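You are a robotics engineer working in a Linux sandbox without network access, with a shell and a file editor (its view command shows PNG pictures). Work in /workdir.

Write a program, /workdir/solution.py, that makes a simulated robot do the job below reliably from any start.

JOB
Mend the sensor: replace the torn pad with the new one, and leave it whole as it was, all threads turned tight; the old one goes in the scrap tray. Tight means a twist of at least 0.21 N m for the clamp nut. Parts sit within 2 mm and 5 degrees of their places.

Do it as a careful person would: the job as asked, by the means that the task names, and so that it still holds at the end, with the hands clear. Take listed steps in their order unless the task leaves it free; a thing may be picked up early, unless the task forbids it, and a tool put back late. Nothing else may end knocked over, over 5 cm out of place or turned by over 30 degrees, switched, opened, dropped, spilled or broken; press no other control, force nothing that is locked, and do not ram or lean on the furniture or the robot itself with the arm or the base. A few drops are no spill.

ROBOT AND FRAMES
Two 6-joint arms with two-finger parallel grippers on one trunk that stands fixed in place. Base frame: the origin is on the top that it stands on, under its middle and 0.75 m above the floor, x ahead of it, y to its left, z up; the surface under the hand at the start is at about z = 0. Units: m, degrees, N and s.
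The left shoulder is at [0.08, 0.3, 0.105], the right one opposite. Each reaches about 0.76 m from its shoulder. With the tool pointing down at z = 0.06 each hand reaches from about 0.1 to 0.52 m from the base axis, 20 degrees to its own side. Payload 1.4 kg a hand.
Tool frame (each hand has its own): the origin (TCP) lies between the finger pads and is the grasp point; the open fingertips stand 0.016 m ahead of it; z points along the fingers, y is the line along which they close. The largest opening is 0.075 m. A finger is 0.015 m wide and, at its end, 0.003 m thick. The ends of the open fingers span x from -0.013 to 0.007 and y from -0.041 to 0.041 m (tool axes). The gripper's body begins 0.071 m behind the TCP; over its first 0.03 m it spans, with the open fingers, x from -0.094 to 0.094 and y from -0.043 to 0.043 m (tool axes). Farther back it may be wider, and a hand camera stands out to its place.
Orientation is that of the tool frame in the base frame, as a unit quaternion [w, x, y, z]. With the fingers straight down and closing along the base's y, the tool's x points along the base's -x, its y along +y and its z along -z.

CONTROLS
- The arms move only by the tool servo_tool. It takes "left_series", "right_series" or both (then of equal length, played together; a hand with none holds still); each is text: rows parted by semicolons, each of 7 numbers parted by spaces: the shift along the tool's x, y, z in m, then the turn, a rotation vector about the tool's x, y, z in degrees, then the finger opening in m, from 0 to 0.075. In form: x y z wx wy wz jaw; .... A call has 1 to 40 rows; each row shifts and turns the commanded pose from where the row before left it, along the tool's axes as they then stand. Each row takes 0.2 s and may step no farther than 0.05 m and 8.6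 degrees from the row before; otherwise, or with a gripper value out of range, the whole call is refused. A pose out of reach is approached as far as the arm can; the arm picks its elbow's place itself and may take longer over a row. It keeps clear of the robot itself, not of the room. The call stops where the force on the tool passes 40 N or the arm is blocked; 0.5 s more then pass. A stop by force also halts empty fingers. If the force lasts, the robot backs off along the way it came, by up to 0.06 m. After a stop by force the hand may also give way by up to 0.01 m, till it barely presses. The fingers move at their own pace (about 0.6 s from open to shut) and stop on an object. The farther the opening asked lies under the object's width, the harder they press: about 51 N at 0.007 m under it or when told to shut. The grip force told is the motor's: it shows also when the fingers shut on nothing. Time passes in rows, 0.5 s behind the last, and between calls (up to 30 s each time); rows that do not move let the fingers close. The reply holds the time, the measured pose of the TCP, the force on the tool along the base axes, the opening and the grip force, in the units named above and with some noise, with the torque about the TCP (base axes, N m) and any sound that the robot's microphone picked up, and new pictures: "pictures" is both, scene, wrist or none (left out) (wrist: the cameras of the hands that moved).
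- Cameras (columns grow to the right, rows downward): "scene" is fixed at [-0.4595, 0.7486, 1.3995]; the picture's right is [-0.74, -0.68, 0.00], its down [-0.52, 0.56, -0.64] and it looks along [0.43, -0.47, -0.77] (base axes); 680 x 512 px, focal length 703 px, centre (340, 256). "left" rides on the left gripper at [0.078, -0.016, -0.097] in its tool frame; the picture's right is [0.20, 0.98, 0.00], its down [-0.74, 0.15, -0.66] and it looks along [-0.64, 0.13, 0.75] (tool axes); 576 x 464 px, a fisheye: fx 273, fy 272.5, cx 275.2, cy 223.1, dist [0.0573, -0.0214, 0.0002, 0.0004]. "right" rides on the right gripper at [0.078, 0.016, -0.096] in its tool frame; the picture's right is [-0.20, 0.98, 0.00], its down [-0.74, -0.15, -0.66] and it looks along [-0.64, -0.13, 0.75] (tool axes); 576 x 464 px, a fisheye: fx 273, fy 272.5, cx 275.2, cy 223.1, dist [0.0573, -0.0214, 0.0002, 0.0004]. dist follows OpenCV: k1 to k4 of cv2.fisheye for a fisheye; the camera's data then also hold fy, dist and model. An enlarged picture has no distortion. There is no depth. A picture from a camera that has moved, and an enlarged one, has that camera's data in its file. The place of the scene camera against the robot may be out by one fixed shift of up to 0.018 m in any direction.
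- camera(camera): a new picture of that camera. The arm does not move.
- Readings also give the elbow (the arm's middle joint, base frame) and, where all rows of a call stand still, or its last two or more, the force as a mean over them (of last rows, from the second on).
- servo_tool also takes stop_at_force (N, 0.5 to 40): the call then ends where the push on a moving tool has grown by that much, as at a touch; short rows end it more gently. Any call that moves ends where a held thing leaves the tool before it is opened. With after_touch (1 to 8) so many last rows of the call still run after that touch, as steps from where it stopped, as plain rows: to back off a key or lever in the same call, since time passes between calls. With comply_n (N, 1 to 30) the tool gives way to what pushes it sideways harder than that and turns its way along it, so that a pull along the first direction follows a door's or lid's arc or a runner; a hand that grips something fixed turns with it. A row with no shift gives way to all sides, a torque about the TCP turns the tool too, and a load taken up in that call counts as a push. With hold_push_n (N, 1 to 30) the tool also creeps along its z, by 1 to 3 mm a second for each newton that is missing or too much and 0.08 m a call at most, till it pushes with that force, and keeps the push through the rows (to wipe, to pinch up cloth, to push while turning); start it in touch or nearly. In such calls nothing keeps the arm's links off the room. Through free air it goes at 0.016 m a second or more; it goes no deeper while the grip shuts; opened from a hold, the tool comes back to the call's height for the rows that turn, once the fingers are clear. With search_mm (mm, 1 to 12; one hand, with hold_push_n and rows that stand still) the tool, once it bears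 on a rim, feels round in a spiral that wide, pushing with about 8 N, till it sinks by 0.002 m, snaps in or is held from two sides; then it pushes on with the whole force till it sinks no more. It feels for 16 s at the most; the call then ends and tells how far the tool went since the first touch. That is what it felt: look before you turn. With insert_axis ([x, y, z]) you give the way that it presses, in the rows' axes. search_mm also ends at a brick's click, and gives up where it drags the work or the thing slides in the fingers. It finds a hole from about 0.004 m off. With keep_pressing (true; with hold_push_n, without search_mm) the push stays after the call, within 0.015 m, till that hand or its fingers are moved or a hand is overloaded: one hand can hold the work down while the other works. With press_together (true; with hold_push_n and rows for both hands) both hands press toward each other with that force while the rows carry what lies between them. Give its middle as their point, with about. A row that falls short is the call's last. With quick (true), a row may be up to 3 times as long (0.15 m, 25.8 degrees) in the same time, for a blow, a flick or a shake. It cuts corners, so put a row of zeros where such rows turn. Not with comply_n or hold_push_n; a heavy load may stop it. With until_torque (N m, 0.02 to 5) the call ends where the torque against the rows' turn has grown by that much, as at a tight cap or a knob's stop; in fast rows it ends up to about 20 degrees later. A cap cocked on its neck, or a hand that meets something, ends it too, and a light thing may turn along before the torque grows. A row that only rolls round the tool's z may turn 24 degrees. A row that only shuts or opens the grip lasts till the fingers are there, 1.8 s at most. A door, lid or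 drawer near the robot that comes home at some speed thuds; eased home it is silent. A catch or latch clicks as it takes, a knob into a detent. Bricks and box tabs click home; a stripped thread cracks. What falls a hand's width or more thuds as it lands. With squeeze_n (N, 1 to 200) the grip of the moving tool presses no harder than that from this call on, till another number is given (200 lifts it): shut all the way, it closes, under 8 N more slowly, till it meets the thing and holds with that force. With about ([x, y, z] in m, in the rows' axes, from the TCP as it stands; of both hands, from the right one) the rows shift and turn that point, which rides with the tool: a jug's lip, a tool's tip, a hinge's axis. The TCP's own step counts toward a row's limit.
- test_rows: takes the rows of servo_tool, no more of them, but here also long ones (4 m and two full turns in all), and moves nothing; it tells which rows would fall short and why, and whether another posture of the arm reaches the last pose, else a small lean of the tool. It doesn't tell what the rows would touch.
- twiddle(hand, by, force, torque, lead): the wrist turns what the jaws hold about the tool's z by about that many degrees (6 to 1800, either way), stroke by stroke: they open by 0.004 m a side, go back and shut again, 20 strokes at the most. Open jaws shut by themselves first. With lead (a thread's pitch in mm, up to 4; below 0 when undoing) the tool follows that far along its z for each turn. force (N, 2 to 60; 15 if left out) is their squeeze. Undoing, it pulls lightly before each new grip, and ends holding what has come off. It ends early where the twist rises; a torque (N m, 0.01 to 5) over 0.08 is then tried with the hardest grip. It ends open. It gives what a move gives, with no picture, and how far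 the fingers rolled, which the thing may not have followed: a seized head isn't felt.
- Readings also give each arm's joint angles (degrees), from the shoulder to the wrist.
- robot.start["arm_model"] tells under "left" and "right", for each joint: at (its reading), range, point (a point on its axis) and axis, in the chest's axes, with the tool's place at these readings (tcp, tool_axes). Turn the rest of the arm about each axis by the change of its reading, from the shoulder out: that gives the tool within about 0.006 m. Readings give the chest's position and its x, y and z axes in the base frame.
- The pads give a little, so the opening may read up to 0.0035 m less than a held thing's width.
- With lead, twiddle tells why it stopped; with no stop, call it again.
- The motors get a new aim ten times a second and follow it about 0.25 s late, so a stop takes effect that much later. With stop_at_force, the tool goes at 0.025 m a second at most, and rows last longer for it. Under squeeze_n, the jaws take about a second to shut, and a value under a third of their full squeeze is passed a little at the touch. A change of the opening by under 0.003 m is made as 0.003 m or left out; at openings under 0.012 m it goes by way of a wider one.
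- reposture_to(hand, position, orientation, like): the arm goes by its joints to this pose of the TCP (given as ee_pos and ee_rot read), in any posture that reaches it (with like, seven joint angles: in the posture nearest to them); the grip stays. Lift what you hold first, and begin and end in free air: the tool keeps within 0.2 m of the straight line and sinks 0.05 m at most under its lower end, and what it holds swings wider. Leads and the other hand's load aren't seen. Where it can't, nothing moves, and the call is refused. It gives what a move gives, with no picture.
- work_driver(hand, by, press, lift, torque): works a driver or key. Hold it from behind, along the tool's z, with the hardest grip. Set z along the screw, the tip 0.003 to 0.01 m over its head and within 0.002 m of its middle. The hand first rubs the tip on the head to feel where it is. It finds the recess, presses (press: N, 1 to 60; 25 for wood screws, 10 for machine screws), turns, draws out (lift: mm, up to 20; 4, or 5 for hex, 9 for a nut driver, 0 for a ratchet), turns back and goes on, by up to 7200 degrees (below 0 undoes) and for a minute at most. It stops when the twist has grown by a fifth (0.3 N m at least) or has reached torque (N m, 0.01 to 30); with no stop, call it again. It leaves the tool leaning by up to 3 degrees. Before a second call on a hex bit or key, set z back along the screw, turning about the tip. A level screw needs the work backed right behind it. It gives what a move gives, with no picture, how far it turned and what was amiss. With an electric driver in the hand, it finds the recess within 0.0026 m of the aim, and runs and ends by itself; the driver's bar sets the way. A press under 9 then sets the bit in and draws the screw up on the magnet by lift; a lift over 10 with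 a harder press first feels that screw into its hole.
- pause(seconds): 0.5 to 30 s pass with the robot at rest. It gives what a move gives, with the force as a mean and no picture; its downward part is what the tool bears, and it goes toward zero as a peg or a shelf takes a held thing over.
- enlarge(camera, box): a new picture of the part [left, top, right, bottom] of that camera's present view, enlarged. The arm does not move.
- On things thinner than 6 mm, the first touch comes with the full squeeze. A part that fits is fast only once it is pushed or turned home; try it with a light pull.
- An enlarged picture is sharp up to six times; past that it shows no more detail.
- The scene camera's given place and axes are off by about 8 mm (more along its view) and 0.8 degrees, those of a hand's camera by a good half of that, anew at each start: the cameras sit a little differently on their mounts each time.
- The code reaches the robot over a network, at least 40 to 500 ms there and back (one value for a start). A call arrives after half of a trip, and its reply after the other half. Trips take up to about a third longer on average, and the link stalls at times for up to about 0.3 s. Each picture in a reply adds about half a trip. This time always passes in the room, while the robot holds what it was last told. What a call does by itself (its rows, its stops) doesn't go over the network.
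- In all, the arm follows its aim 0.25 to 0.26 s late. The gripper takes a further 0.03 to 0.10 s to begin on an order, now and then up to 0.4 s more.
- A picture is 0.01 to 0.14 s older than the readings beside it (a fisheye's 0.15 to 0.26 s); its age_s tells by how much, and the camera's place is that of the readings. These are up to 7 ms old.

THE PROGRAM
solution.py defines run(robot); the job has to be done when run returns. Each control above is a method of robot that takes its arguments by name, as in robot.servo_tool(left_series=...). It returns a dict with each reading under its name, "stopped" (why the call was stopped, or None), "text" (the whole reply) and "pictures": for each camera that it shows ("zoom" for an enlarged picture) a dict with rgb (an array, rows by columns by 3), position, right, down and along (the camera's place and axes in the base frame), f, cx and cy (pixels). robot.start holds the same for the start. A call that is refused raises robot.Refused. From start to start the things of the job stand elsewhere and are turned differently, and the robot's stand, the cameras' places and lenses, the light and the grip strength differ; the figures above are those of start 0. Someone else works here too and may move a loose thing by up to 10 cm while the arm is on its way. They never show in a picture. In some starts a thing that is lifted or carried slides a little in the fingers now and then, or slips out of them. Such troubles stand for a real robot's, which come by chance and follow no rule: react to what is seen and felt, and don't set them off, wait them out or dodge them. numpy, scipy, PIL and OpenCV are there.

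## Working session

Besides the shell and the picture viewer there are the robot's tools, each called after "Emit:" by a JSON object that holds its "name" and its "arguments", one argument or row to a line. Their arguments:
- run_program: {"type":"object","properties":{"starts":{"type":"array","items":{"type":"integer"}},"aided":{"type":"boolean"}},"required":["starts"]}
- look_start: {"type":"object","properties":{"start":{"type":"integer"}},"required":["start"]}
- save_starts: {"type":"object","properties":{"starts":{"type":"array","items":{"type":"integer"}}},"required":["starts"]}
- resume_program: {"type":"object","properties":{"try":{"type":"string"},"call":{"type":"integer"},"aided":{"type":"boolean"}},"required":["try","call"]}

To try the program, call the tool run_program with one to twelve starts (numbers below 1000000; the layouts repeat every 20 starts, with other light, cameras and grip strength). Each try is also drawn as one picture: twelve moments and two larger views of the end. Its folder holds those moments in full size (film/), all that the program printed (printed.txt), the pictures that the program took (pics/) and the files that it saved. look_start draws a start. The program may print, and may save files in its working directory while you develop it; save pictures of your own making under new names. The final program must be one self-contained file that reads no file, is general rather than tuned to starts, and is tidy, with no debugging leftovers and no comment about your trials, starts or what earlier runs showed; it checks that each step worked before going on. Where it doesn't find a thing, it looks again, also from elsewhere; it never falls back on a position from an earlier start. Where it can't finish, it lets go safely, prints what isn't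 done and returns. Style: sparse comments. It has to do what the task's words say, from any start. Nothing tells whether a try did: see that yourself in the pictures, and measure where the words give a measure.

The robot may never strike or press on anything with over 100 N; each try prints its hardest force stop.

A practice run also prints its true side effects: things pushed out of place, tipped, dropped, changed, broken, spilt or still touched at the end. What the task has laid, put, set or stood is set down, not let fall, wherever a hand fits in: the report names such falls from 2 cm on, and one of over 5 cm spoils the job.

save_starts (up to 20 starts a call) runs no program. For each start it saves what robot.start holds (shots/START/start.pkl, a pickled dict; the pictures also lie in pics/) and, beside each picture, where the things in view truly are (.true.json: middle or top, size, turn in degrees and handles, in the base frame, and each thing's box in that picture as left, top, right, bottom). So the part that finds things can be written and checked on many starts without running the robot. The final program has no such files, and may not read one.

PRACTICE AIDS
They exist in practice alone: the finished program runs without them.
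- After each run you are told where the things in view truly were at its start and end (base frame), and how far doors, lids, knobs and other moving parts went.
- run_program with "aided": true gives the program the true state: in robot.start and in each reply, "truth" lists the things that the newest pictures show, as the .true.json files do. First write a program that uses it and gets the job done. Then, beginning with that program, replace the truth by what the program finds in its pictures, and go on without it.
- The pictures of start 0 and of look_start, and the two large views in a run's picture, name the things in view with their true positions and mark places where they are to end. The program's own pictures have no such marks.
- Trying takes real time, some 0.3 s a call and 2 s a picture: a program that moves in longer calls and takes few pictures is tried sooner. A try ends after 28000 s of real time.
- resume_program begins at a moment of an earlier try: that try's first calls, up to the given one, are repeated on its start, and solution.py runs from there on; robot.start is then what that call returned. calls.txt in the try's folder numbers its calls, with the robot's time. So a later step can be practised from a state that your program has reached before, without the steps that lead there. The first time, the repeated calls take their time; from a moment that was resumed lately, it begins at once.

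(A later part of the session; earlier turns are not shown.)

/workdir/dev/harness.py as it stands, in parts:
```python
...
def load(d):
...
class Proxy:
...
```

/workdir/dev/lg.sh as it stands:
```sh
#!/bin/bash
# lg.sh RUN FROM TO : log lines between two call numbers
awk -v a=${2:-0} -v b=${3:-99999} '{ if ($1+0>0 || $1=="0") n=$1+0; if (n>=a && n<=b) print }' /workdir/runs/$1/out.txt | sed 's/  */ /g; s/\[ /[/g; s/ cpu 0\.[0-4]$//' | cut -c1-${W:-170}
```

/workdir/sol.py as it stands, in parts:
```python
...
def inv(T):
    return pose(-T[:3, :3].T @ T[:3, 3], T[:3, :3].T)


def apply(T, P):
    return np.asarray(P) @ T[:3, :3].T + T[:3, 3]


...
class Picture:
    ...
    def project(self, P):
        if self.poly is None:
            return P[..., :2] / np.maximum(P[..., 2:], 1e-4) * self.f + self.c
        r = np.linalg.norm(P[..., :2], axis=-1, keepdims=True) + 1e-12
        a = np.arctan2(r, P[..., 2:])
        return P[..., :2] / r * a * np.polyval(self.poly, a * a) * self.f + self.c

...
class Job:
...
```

View /workdir/runs/026_start107/film.png

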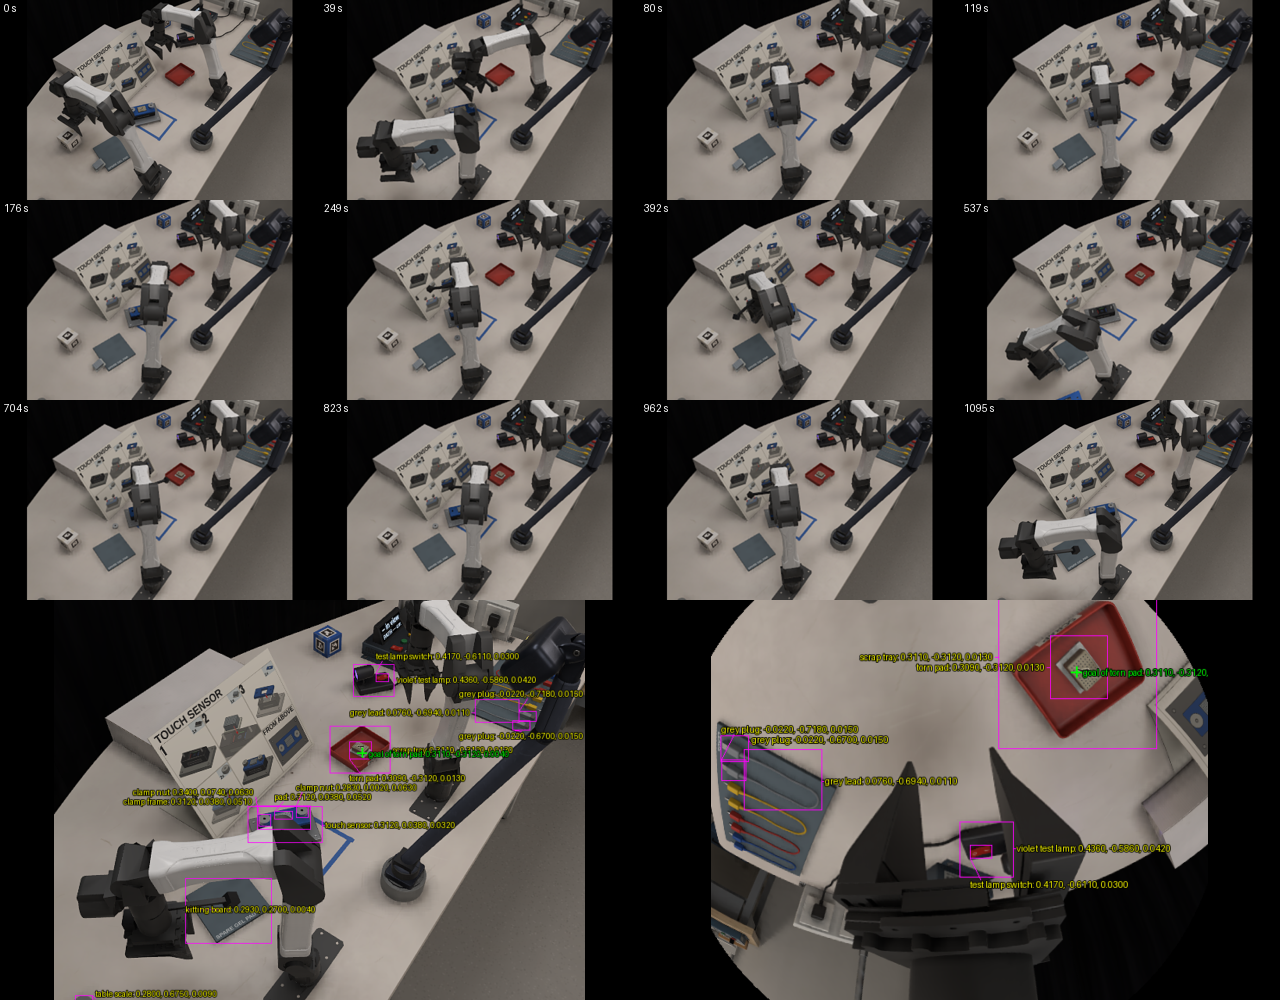

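```bash
cd /workdir; ls runs/026_start107 runs/026_start107/film | head -40; grep -E "===|TRUTH|Looking|Gave|mended|Error|DROP" runs/025_start41/out.txt | head -60; cat dev/drops2.py dev/full.py
```

```text
runs/026_start107:
calls.txt
film
film.png
pics
printed.txt
solution.py

runs/026_start107/film:
00_0s.png
01_39s.png
02_80s.png
03_119s.png
04_176s.png
05_249s.png
06_392s.png
07_537s.png
08_704s.png
09_823s.png
10_962s.png
11_1095s.png
 252  568.6    === DROP clamp frame [19.1 -3.7 84.4 y3.9 t0.6]
 257  577.2    TRUTH [('touch sensor', [0.265, 0.044, 0.032], 0), ('clamp frame', [0.261, 0.059, 0.069], 0)]
Looking again: the clamp frame slipped out of the fingers
 281  623.0    === DROP clamp frame [58.5 -3.8 84.7 y10.6 t0.9]
 285  630.0    TRUTH [('touch sensor', [0.265, 0.044, 0.032], 0), ('clamp frame', [0.258, 0.101, 0.047], 35)]
Looking again: the clamp frame slipped out of the fingers
Looking again: the right arm was stopped: stopped in row 5 (right hand): the force on the tool passed its limit at 50 N (the readings are from after the stop); the commanded pose is now the measured one
Looking again: the right arm was stopped: stopped in row 4 (right hand): the force on the tool passed its limit at 45 N (the readings are from after the stop); the commanded pose is now the measured one
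Looking again: the right arm was stopped: stopped in row 4 (right hand): the force on the tool passed its limit at 45 N (the readings are from after the stop); the commanded pose is now the measured one
Looking again: the right arm was stopped: stopped in row 4 (right hand): the force on the tool passed its limit at 46 N (the readings are from after the stop); the commanded pose is now the measured one
Looking again: the right arm was stopped: stopped in row 3 (right hand): the force on the tool passed its limit at 42 N (the readings are from after the stop); the commanded pose is now the measured one
Looking again: the right arm was stopped: stopped in row 4 (right hand): the force on the tool passed its limit at 47 N (the readings are from after the stop); the commanded pose is now the measured one
Looking again: the right arm was stopped: stopped in row 3 (right hand): the force on the tool passed its limit at 51 N (the readings are from after the stop); the commanded pose is now the measured one
Looking again: the right arm was stopped: stopped in row 4 (right hand): the force on the tool passed its limit at 48 N (the readings are from after the stop); the commanded pose is now the measured one
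Looking again: the right arm was stopped: stopped in row 4 (right hand): the force on the tool passed its limit at 47 N (the readings are from after the stop); the commanded pose is now the measured one
Looking again: the left arm was stopped: stopped in row 4 (left hand): the force on the tool passed its limit at 55 N (the readings are from after the stop); the commanded pose is now the measured one
Looking again: the left arm was stopped: stopped in row 4 (left hand): the force on the tool passed its limit at 55 N (the readings are from after the stop); the commanded pose is now the measured one
Looking again: the left arm was stopped: stopped in row 3 (left hand): the force on the tool passed its limit at 51 N (the readings are from after the stop); the commanded pose is now the measured one
Gave up: a step went wrong again and again. Not done: take off the clamp frame, put the torn pad in the tray, fit the new pad, fit the clamp frame, tighten the clamp nut, tighten the clamp nut, check the work.
"""Dev only: the real job, but the frame and the pads are let go on their way; the nuts are tried at the end."""
import sol, full, numpy as np
from full import log, name
from sol import *
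BUDGET={'clamp frame':5,'torn pad':2,'new pad':3}; rng=[None]; busy=[0]
_go=Job.go
def truth(robot,what):
    r=robot.camera(camera='scene'); what={'new pad':'pad'}.get(what,what)
    log('TRUTH',[(t['name'],t['centre'],t['tilt']) for t in r.get('truth',[]) if t['name'] in (what,'touch sensor')])
def go(job,hand,goal):
    part=hand.held
    if part and BUDGET.get(part.name,0)>(3 if part is job.frame and not job.new.seated else 0) and np.linalg.norm((goal-hand.aim)[:2,3])>0.06:
        path=hand.line(hand.aim,goal,0.005)
        d=np.array([np.linalg.norm((T-job.sensor.pose)[:2,3]) for T in path])
        if d.min()<0.1 and goal[2,3]<0.11 or d.min()<0.05:
            BUDGET[part.name]-=1
            T=path[rng[0].choice(np.nonzero(d<0.11)[0])]; T=lifted(T,job.floor(part,T)-T[2,3])
            log('=== DROP',part.name,name(inv(job.sensor.pose)@T@part.hold))
            _go(job,hand,T)
            try: hand.grip(min(hand.width+0.015,OPEN))
            finally: hand.robot.pause(seconds=2); truth(hand.robot,part.name)
    _go(job,hand,goal)
Job.go=go
_check=Job.check
def check(job):
    for nut in job.nuts:
        hand=job.hand_for(nut); last,first=job.swing(hand,nut)
        job.reach_nut(nut,hand,-1); job.regrip(hand,nut,first,NUT_FIRM)
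        log('=== RETRY TWIST')
        for k in range(1,5):
            job.stroke(hand,nut,first-2*k)
        hand.nudge([0,0,0,0,0,difference(hand.pose,hand.aim)[5]]); hand.grip(NUT_OPEN); hand.move(lifted(hand.aim,0.024),0.005)
    _check(job)
Job.check=check
def run(robot):
    rng[0]=np.random.default_rng(int(abs(robot.start['pictures']['scene']['rgb'].astype(float).sum()))%100000)
    full.run(robot)
"""Dev only: runs sol.Job with tracing."""
import traceback, sol, functools, time, cv2, numpy as np
from dbg import *
R=[None]; D=[0]; LAST=[]; N=[0]
def name(a):
    if isinstance(a,(sol.Thing,sol.Hand)): return a.name+(('+' if a.seat[0,3]>0 else '-') if isinstance(a,sol.Nut) else '')
    if isinstance(a,np.ndarray) and a.shape==(4,4): return '[%.1f %.1f %.1f y%.1f t%.1f]'%(*a[:3,3]*1000,yaw_of(a),tilt_of(a))
    if isinstance(a,np.ndarray): return str(a.round(3))
    if isinstance(a,(list,tuple)): return '('+','.join(name(x) for x in a[:3])+')' if len(a)<4 else '(..)'
    if isinstance(a,(float,np.floating)): return '%.4g'%a
    if isinstance(a,sol.Picture): return 'pic'
    return str(a)
def log(*a): print('%4d %6.1f'%(R[0].n,R[0].clock),' '*D[0]+' '.join(str(x) for x in a))
def st(h): return 'at %s lag %s w %.1f F %s M %s'%(name(h.pose@DOWN),sx(difference(h.aim,h.pose)).round(1),h.width*1000,h.force,h.torque)
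def trace(cls,n,before=True,after=None):
    f=getattr(cls,n)
    @functools.wraps(f)
    def g(self,*a,**k):
        if before: log(n,*[name(x) for x in a])
        D[0]+=1
        try: r=f(self,*a,**k)
        except (sol.Retry,sol.Failed): raise
        except Exception: traceback.print_exc(file=__import__('sys').stdout); raise
        finally: D[0]-=1
        if after: log(n,*([] if before else [name(x) for x in a]),'->',name(r) if r is not None else '',after(self,a,r))
        return r
    setattr(cls,n,g)
for n in 'stand_up find take park set_down insert undo do_up start_thread wake remove scrap fit fasten leave release find_room check'.split():
    if hasattr(sol.Job,n): trace(sol.Job,n)
trace(sol.Job,'pending',False); trace(sol.Job,'recover',False); trace(sol.Job,'prepare',False)
for n in 'plan inspect comes_off hand_for'.split(): trace(sol.Job,n,False,lambda s,a,r:'')
trace(sol.Job,'stroke',False,lambda s,a,r:'eng %.2f '%a[1].engaged+st(a[0]))
for n in 'feel settle wiggle close_in'.split(): trace(sol.Hand,n,False,lambda s,a,r:st(s))
trace(sol.Hand,'find_fingers',False,lambda s,a,r:show(inv(s.given_mount)@s.mount))
_grip=sol.Hand.grip
def grip(s,jaw):
    _grip(s,jaw)
    if s.gripping: log('grip %.1f'%(jaw*1000),st(s))
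sol.Hand.grip=grip
_init=sol.Match.__init__
def init(s,*a,**k): _init(s,*a,**k); LAST.append(s)
sol.Match.__init__=init
_see=sol.Job.see
def see(s,hand,thing,guess,doubt):
    LAST.clear(); t=time.process_time(); pic,T=_see(s,hand,thing,guess,doubt)
    m=max(LAST,key=lambda m:m.count) if LAST else None
    mid=pose((0,0,thing.shape.top))
    log('see',hand.name[0],name(thing),doubt,'q %.2f n %d'%(m.quality,m.count) if m else '','NONE' if T is None else 'innov %s'%show(inv(guess@mid)@pic.pose@T@mid).round(1),'' if T is None else name(pic.pose@T),'cpu %.1f'%(time.process_time()-t))
    im=draw(m) if m else pic.rgb.astype(np.uint8).copy()
    if not m and T is not None:
        for u in pic.project(apply(T,thing.shape.corners()[:len(thing.shape.corners())//2])): cv2.circle(im,tuple(u.round().astype(int).tolist()),2,(0,255,0),-1)
    cv2.imwrite('s%04d.jpg'%R[0].n,im[...,::-1],[cv2.IMWRITE_JPEG_QUALITY,85])
    return pic,T
sol.Job.see=see
def run(robot):
    R[0]=robot; sol.run(robot); log('END')
```

```bash
cd /workdir; W=200 dev/lg.sh 025_start41 285 330 | head -50; for s in 44 46 52 55 43 0 9; do echo == $s; grep -E "===|TRUTH|Gave|mended|Error" runs/025_start$s/out.txt | cut -c1-150; done; cat dev/mont.py
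```

```text
 285 630.0 TRUTH [('touch sensor', [0.265, 0.044, 0.032], 0), ('clamp frame', [0.258, 0.101, 0.047], 35)]
Looking again: the clamp frame slipped out of the fingers
 285 630.0 find clamp frame [0.27 0.11]
 289 634.6 see l clamp frame 22 q 0.46 n 80 NONE
 290 634.6 see l clamp frame 22 q 0.34 n 94 NONE
 291 634.6 see l clamp frame 22 q 0.42 n 93 NONE
 292 634.6 see l clamp frame 22 q 0.39 n 77 NONE cpu 0.5
 295 645.0 see l clamp frame 22 q 0.41 n 61 NONE
 296 645.0 see l clamp frame 22 q 0.51 n 46 NONE
 297 645.0 see l clamp frame 22 q 0.24 n 18 NONE
 298 645.0 see l clamp frame 22 q 0.16 n 45 NONE cpu 0.6
 301 658.0 see l clamp frame 22 q 0.37 n 129 NONE
 302 658.0 see l clamp frame 22 q 0.45 n 139 NONE cpu 0.6
 303 658.0 see l clamp frame 22 q 0.31 n 43 NONE
 304 658.0 see l clamp frame 22 q 0.29 n 80 NONE
 307 668.6 see l clamp frame 22 q 0.47 n 71 NONE
 308 668.6 see l clamp frame 22 q 0.75 n 65 innov [-1.7 -2.8 2.8 -1.2 1.4 -0.8] [322.3 42.5 2.8 y119.2 t1.8]
 309 668.6 see l sensor 6 q 0.76 n 126 innov [0.7 -0.1 2.5 -0.5 0.6 -0. ] [276.1 47.8 2.5 y105.1 t0.8]
 310 668.6 see l clamp frame 8 q 0.77 n 62 innov [2.6 1. -1.6 0.4 0.2 -0.3] [320.1 44.3 1.1 y118.9 t1.8]
 310 668.6 inspect left clamp frame -> False 
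 310 668.6 remove clamp frame
 310 668.6 plan clamp frame (left,right) -> (right,[319.6 44.6 18.6 y175.3 t178.2],0.054) 
 310 668.6 find_room right (right) clamp frame
 313 684.3 plan clamp frame (left,right) -> (right,[319.6 44.6 18.6 y175.3 t178.2],0.054) 
 313 684.3 take clamp frame right [319.6 44.6 18.6 y175.3 t178.2] 0.054
 316 695.6 see r sensor 6 q 0.71 n 204 innov [-1.9 -0.4 -1.2 0.6 0. 0.1] [275.9 45.6 -1.2 y105.2 t0.6] cpu 0.5
Looking again: the right arm was stopped: stopped in row 5 (right hand): the force on the tool passed its limit at 50 N (the readings are from after the stop); the commanded pose is now the measured o
 317 698.7 remove clamp frame
 317 698.7 plan clamp frame (left,right) -> (right,[319.6 44.6 18.6 y175.3 t178.2],0.054) 
 317 698.7 find_room right (right) clamp frame
 320 709.3 plan clamp frame (left,right) -> (right,[319.6 44.6 18.6 y175.3 t178.2],0.054) 
 320 709.3 take clamp frame right [319.6 44.6 18.6 y175.3 t178.2] 0.054
 323 721.3 see r sensor 6 q 0.70 n 197 innov [1. 0.2 1.9 -0.2 -0.2 0.1] [275.2 48.7 1.9 y105.2 t0.3] cpu 0.6
 325 724.9 see r sensor 6 q 0.61 n 157 innov [-2.1 0.3 -2.1 0.4 -1.3 -0.4] [275.1 46.5 -2.1 y104.7 t1.4] cpu 0.5
Looking again: the right arm was stopped: stopped in row 4 (right hand): the force on the tool passed its limit at 45 N (the readings are from after the stop); the commanded pose is now the measured o
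 326 727.9 remove clamp frame
 326 727.9 plan clamp frame (left,right) -> (right,[319.6 44.6 18.6 y175.3 t178.2],0.054) 
 326 727.9 find_room right (right) clamp frame
 329 739.1 plan clamp frame (left,right) -> (right,[319.6 44.6 18.6 y175.3 t178.2],0.054) 
 329 739.1 take clamp frame right [319.6 44.6 18.6 y175.3 t178.2] 0.054
== 44
 264  491.1    === DROP clamp frame [29.0 9.7 84.4 y12.7 t0.4]
 269  498.3    TRUTH [('touch sensor', [0.215, 0.164, 0.032], 0), ('clamp frame', [0.211, 0.195, 0.06], 15)]
 294  536.2    === DROP clamp frame [77.5 -2.3 93.1 y39.7 t12.5]
 299  543.7    TRUTH [('touch sensor', [0.215, 0.164, 0.032], 0), ('clamp frame', [0.285, 0.248, 0.013], 21)]
 364  636.1  === DROP torn pad [-70.9 -29.4 84.1 y-7.9 t0.1]
 369  644.2  TRUTH [('touch sensor', [0.215, 0.164, 0.032], 0), ('torn pad', [0.275, 0.02, 0.009], 180)]
Gave up: the torn pad is nowhere to be seen. Not done: put the torn pad in the tray, fit the new pad, fit the clamp frame, tighten the clamp nut, tigh
== 46
 246  482.7    === DROP clamp frame [-48.2 -25.9 84.8 y-9.2 t0.8]
 251  490.7    TRUTH [('touch sensor', [0.319, -0.09, 0.032], 0), ('clamp frame', [0.346, -0.185, 0.012], 163)]
 317  587.5  === DROP torn pad [-64.2 -54.4 84.1 y-36.3 t0.2]
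 322  595.5  TRUTH [('touch sensor', [0.319, -0.09, 0.032], 0), ('torn pad', [0.318, -0.174, 0.024], 0)]
 341  618.9  === DROP torn pad [-68.5 -59.7 84.6 y-40.3 t1.2]
 345  625.5  TRUTH [('touch sensor', [0.319, -0.09, 0.032], 0), ('torn pad', [0.322, -0.179, 0.023], 29)]
 407  711.1   === DROP new pad [97.1 45.0 84.1 y1.9 t0.2]
 412  720.5   TRUTH [('touch sensor', [0.319, -0.09, 0.032], 0), ('pad', [0.321, -0.022, 0.037], 108)]
Gave up: the new pad is nowhere to be seen. Not done: fit the new pad, fit the clamp frame, tighten the clamp nut, tighten the clamp nut, check the wo
== 52
 350  558.5    === DROP clamp frame [-76.9 19.3 84.0 y-19.4 t0.2]
 355  565.8    TRUTH [('touch sensor', [0.164, -0.036, 0.032], 0), ('clamp frame', [0.228, -0.143, 0.013], 8)]
 414  654.2  === DROP torn pad [-88.5 -0.0 84.1 y-14.0 t0.2]
 420  662.7  TRUTH [('touch sensor', [0.164, -0.036, 0.032], 0), ('torn pad', [0.214, -0.16, 0.009], 0)]
 469  725.7   === DROP new pad [13.4 -14.0 84.4 y-175.2 t0.8]
 474  736.9   TRUTH [('touch sensor', [0.164, -0.036, 0.032], 0), ('pad', [0.17, -0.022, 0.057], 0)]
 535  810.4   === DROP clamp frame [-50.7 16.7 84.3 y-11.3 t0.3]
 540  822.2   TRUTH [('touch sensor', [0.164, -0.036, 0.032], 0), ('clamp frame', [0.183, -0.091, 0.047], 38)]
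 580  877.4   === DROP clamp frame [-30.1 4.3 107.8 y-2.7 t21.7]
 585  885.3   TRUTH [('touch sensor', [0.165, -0.036, 0.032], 0), ('clamp frame', [0.173, -0.068, 0.06], 16)]
1034 1494.5 === RETRY TWIST
1059 1538.1 === RETRY TWIST
The sensor is mended.
== 55
 262  561.8    === DROP clamp frame [-80.9 30.4 84.7 y-23.2 t0.7]
 267  570.4    TRUTH [('touch sensor', [0.235, 0.012, 0.032], 0), ('clamp frame', [0.239, -0.102, 0.029], 25)]
 334  689.3  === DROP torn pad [-58.9 4.9 84.0 y-11.3 t0.1]
 339  697.4  TRUTH [('touch sensor', [0.235, 0.012, 0.032], 0), ('torn pad', [0.275, -0.108, 0.009], 180)]
Gave up: the torn pad is nowhere to be seen. Not done: put the torn pad in the tray, fit the new pad, fit the clamp frame, tighten the clamp nut, tigh
== 43
 251  526.8    === DROP clamp frame [63.5 21.0 84.0 y15.3 t0.1]
 256  535.0    TRUTH [('touch sensor', [0.32, 0.085, 0.032], 0), ('clamp frame', [0.261, 0.173, 0.013], 21)]
 315  638.4  === DROP torn pad [-64.5 -0.9 84.3 y-10.9 t0.5]
 320  646.5  TRUTH [('touch sensor', [0.32, 0.085, 0.032], 0), ('torn pad', [0.295, -0.034, 0.017], 110)]
Gave up: the torn pad is nowhere to be seen. Not done: put the torn pad in the tray, fit the new pad, fit the clamp frame, tighten the clamp nut, tigh
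== 0
 278  501.5    === DROP clamp frame [56.8 48.6 84.2 y16.9 t0.2]
 283  509.0    TRUTH [('touch sensor', [0.192, 0.065, 0.032], 0), ('clamp frame', [0.161, 0.144, 0.013], 21)]
 362  636.9  === DROP torn pad [-42.2 -42.5 84.3 y-5.8 t0.6]
 367  644.0  TRUTH [('touch sensor', [0.192, 0.065, 0.032], 0), ('torn pad', [0.24, -0.027, 0.016], 147)]
Gave up: the torn pad is nowhere to be seen. Not done: put the torn pad in the tray, fit the new pad, fit the clamp frame, tighten the clamp nut, tigh
== 9
 264  555.8    === DROP clamp frame [-3.9 -14.3 84.4 y-1.5 t0.6]
 268  562.6    TRUTH [('touch sensor', [0.215, -0.018, 0.032], 0), ('clamp frame', [0.28, -0.078, 0.004], 0)]
 293  596.9  === DROP torn pad [-62.3 -72.1 84.1 y-12.8 t0.2]
 298  605.7  TRUTH [('touch sensor', [0.215, -0.018, 0.032], 0), ('torn pad', [0.228, -0.116, 0.021], 12)]
 350  684.0   === DROP new pad [98.7 38.4 84.3 y-82.7 t0.7]
 355  694.6   TRUTH [('touch sensor', [0.215, -0.018, 0.032], 0), ('pad', [0.228, 0.101, 0.017], 110)]
Gave up: the new pad is nowhere to be seen. Not done: fit the new pad, fit the clamp frame, tighten the clamp nut, tighten the clamp nut, check the wo
import sys
from PIL import Image, ImageDraw
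# usage: mont.py out cols cell files...
out,cols,cell=sys.argv[1],int(sys.argv[2]),int(sys.argv[3]); f=sys.argv[4:]
ims=[Image.open(x).convert('RGB') for x in f]
ims=[i.resize((cell,int(i.height*cell/i.width)),Image.LANCZOS) for i in ims]
H=max(i.height for i in ims)
im=Image.new('RGB',(cell*cols,H*((len(f)+cols-1)//cols)))
for k,i in enumerate(ims):
    ImageDraw.Draw(i).text((3,3),'/'.join(f[k].split('/')[-3:])[-40:],fill=(255,255,0))
    im.paste(i,(cell*(k%cols),H*(k//cols)))
im.save(out)
```

```bash
cd /workdir; r=runs/025_start41; python dev/mont.py pics/m.png 4 380 $r/s0289.jpg $r/s0290.jpg $r/s0295.jpg $r/s0301.jpg $r/s0302.jpg $r/s0307.jpg $r/s0308.jpg $r/s0310.jpg; cat dev/t_replay.py; sed -n 1,60p dev/harness.py
```

```text
import sys,os; sys.path[:0]=['/workdir/dev','/workdir']
import harness, full
os.makedirs('/tmp/replay',exist_ok=True); os.chdir('/tmp/replay')
L=harness.load('/workdir/runs/'+sys.argv[1])
try: full.run(harness.Proxy(None,L))
except harness.Ended: print('ENDED')
"""Dev only: wraps the robot, logs every call and reply, sends prints to a file; can replay an earlier log."""
import pickle, sys, time, traceback, cv2, numpy as np, contextlib
def pack(r):
    o=dict(r); o['pictures']={}
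    for k,p in (r.get('pictures') or {}).items():
        q=dict(p); q['rgb']=cv2.imencode('.png',np.ascontiguousarray(p['rgb']),[cv2.IMWRITE_PNG_COMPRESSION,1])[1]; o['pictures'][k]=q
    return o
def load(d):
    out=[]
    with open(d+'/log.pkl','rb') as f:
        while True:
            try: n,kw,r=pickle.load(f)
            except EOFError: break
            for p in r.get('pictures',{}).values(): p['rgb']=cv2.imdecode(p['rgb'],1)
            out.append((n,kw,r))
    return out
class Ended(BaseException): pass
class Proxy:
    def __init__(s,robot,script=()):
        s._r=robot; s._script=script; s.start=script[0][2] if script else robot.start
        s.Refused=robot.Refused if robot else ValueError; s._f=open('log.pkl','wb') if robot else None; s.n=0; s.clock=0
        s._log('start',{},s.start)
    def _log(s,n,kw,r):
        if s._f: pickle.dump((n,kw,pack(r)),s._f); s._f.flush()
    def __getattr__(s,n):
        def g(**kw):
            if s.n+1<len(s._script):
                name,_,r=s._script[s.n+1]
                assert name==n,'replay differs at call %d: %s for %s'%(s.n+1,n,name)
                if s.n+2==len(s._script): print('--- live from here')
            elif s._r is None: raise Ended
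            else: r=getattr(s._r,n)(**kw)
            s.n+=1; s.clock=r.get('clock',s.clock); s._log(n,kw,r); return r
        return g
def go(robot,fn,replay=None,upto=None):
    with open('out.txt','w',buffering=1) as f, contextlib.redirect_stdout(f):
        t=time.time()
        try: fn(Proxy(robot,load('/workdir/runs/'+replay)[:upto+1] if replay else ()))
        except Exception: traceback.print_exc(file=f); print('CRASH',file=sys.stderr)
        print('real %.0f s'%(time.time()-t))
```

View /workdir/pics/m.png

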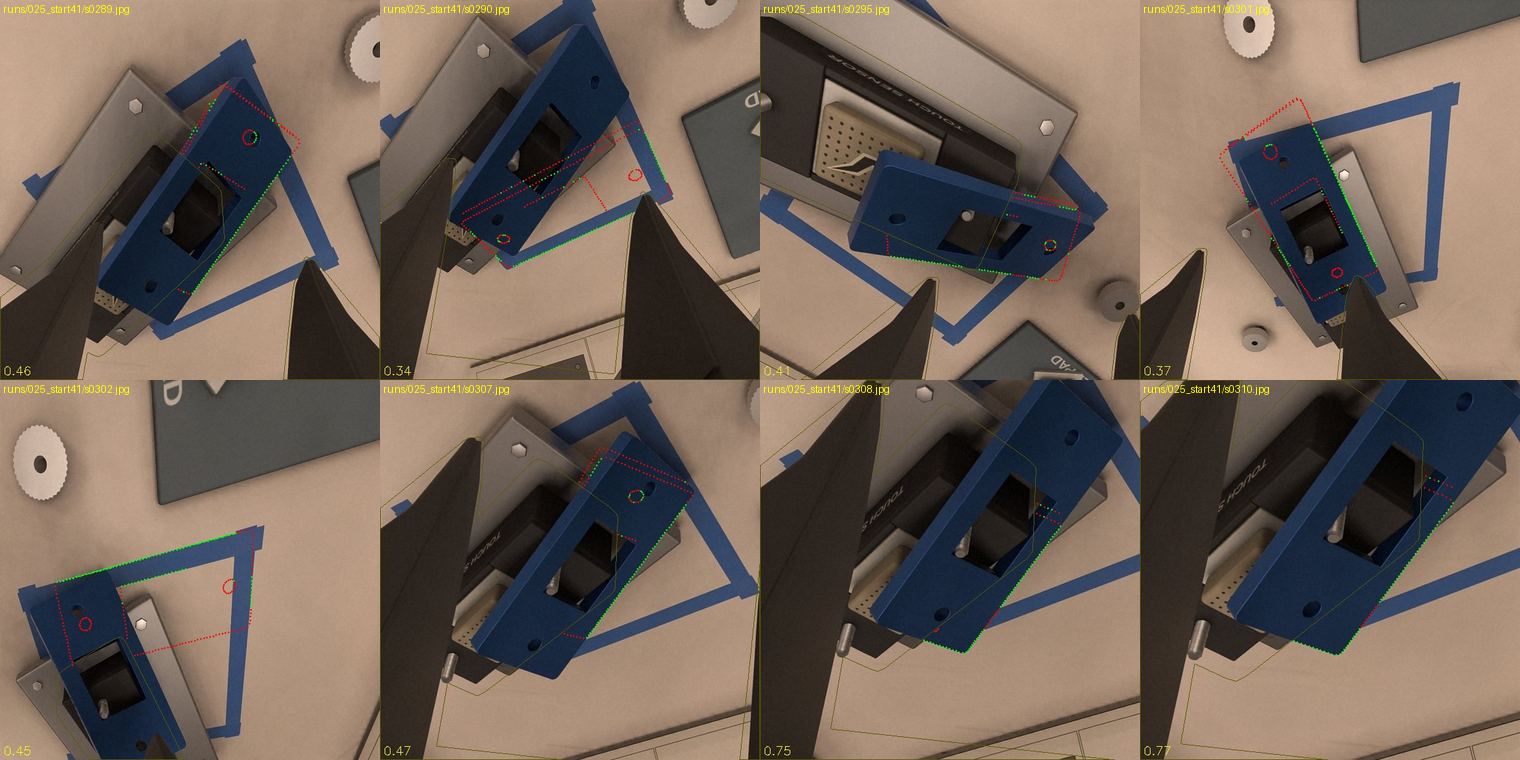

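```bash
cd /workdir; cp sol.py dev/sol_v6.py; cat > dev/x_drops.py <<'EOF'
"""Replays drop runs with the code they were made with and saves the search pictures."""
import sys,os,pickle,io,contextlib,importlib
sys.path[:0]=['/workdir/dev','/workdir']
import sol_v6; sys.modules['sol']=sol_v6
import harness, full, drops2, numpy as np
sol=sol_v6
os.makedirs('/tmp/replay',exist_ok=True); os.chdir('/tmp/replay')
run=sys.argv[1]; L=harness.load('/workdir/runs/'+run); OUT=[]; CUR=[None]
_find=sol.Job.find
def find(s,thing,near):
    CUR[0]=thing
    try: return _find(s,thing,near)
    finally: CUR[0]=None
sol.Job.find=find
_look=sol.Job.look
def look(s,hand,thing=None,guess=None,doubt=0):
    p=_look(s,hand,thing,guess,doubt); n=full.R[0].n
    if CUR[0] is not None and hasattr(CUR[0],'seat') and n>200:
        truth=[t for k in range(n) if L[k][1].get('camera')=='scene' for t in [L[k][2].get('truth',[])]][-1:]
        data=list(L[n][2]['pictures'].values())[0]
        OUT.append(dict(n=n,name=CUR[0].name,wide=thing is None,data=data,pose=p.pose,mount=hand.mount,width=hand.width,sensor=s.sensor.pose,guess=guess,doubt=doubt,last=CUR[0].pose,
                        truth=truth[0] if truth else [],own=L[n][2].get('truth',[]),seated=[t.seated for t in s.things],poses=[t.pose for t in s.things]))
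    return p
sol.Job.look=look
with contextlib.redirect_stdout(io.StringIO()):
    try: drops2.run(harness.Proxy(None,L))
    except harness.Ended: pass
pickle.dump(OUT,open('/workdir/pics/drop_%s.pkl'%run,'wb'))
print(run,len(OUT),sum(o['wide'] for o in OUT))
EOF
time (for s in 41 44 46 52 55 43 0 9; do echo 025_start$s; done | xargs -P2 -n1 python dev/x_drops.py 2>&1 | tail -20)
```

```text
025_start44 127 19
025_start41 24 5
025_start46 131 20
025_start55 127 19
025_start52 38 8
025_start43 123 18
025_start9 127 19
025_start0 123 18
real	3m39.931s
user	7m5.319s
sys	0m5.900s
```

```bash
cd /workdir; cat > /tmp/a.py <<'EOF'
import pickle,glob,cv2,numpy as np,sys
sys.path[:0]=['/workdir/dev','/workdir']
from sol import *
ims=[]
for s in (44,46,55,43,0,9):
    O=pickle.load(open('pics/drop_025_start%d.pkl'%s,'rb'))
    last=O[-1]['name']; W=[o for o in O if o['name']==last and o['truth']==O[-1]['truth']]
    t=[t for t in W[0]['truth'] if t['name']==('pad' if last=='new pad' else last)][0]
    if s==44: print(t)
    # pictures where the pad is biggest
    best=[]
    for o in W:
        p=Picture(o['data']); P=apply(inv(o['pose']),t['centre']); uv=p.project(P)
        if (uv>60).all() and (uv<p.size-60).all(): best.append((p.f[0]/np.linalg.norm(P),o['n'],uv,p,o['wide']))
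    best.sort(key=lambda b:-b[0])
    print(s,last,len(W),[(b[1],round(b[0])) for b in best[:5]])
    for b in (best[0],best[2]):
        r=int(b[0]*0.055); u,v=b[2].astype(int); im=cv2.copyMakeBorder(b[3].rgb.astype(np.uint8),400,400,400,400,0)[400+v-r:400+v+r,400+u-r:400+u+r]
        ims.append(cv2.resize(im,(360,360),interpolation=cv2.INTER_CUBIC))
cv2.imwrite('pics/m.png',np.vstack([np.hstack(ims[i:i+4]) for i in (0,4,8)])[...,::-1])
EOF
python /tmp/a.py
```

```text
{'name': 'torn pad', 'centre': [0.275, 0.02, 0.009], 'size': [0.05, 0.04, 0.018], 'yaw': -169.0, 'tilt': 180, 'foot_top_z': [0.0, 0.018]}
44 torn pad 119 [(407, 2402), (390, 2391), (374, 2356), (383, 2324), (427, 2171)]
46 new pad 119 [(425, 2753), (416, 2631), (432, 2596), (440, 2506), (427, 2426)]
55 torn pad 119 [(343, 2773), (359, 2557), (393, 2436), (344, 2421), (383, 2334)]
43 torn pad 119 [(333, 2939), (325, 2614), (334, 2576), (341, 2570), (349, 2522)]
0 torn pad 119 [(388, 2734), (380, 2719), (396, 2586), (372, 2546), (390, 2383)]
9 new pad 119 [(359, 2901), (375, 2891), (367, 2848), (385, 2519), (391, 2474)]
```

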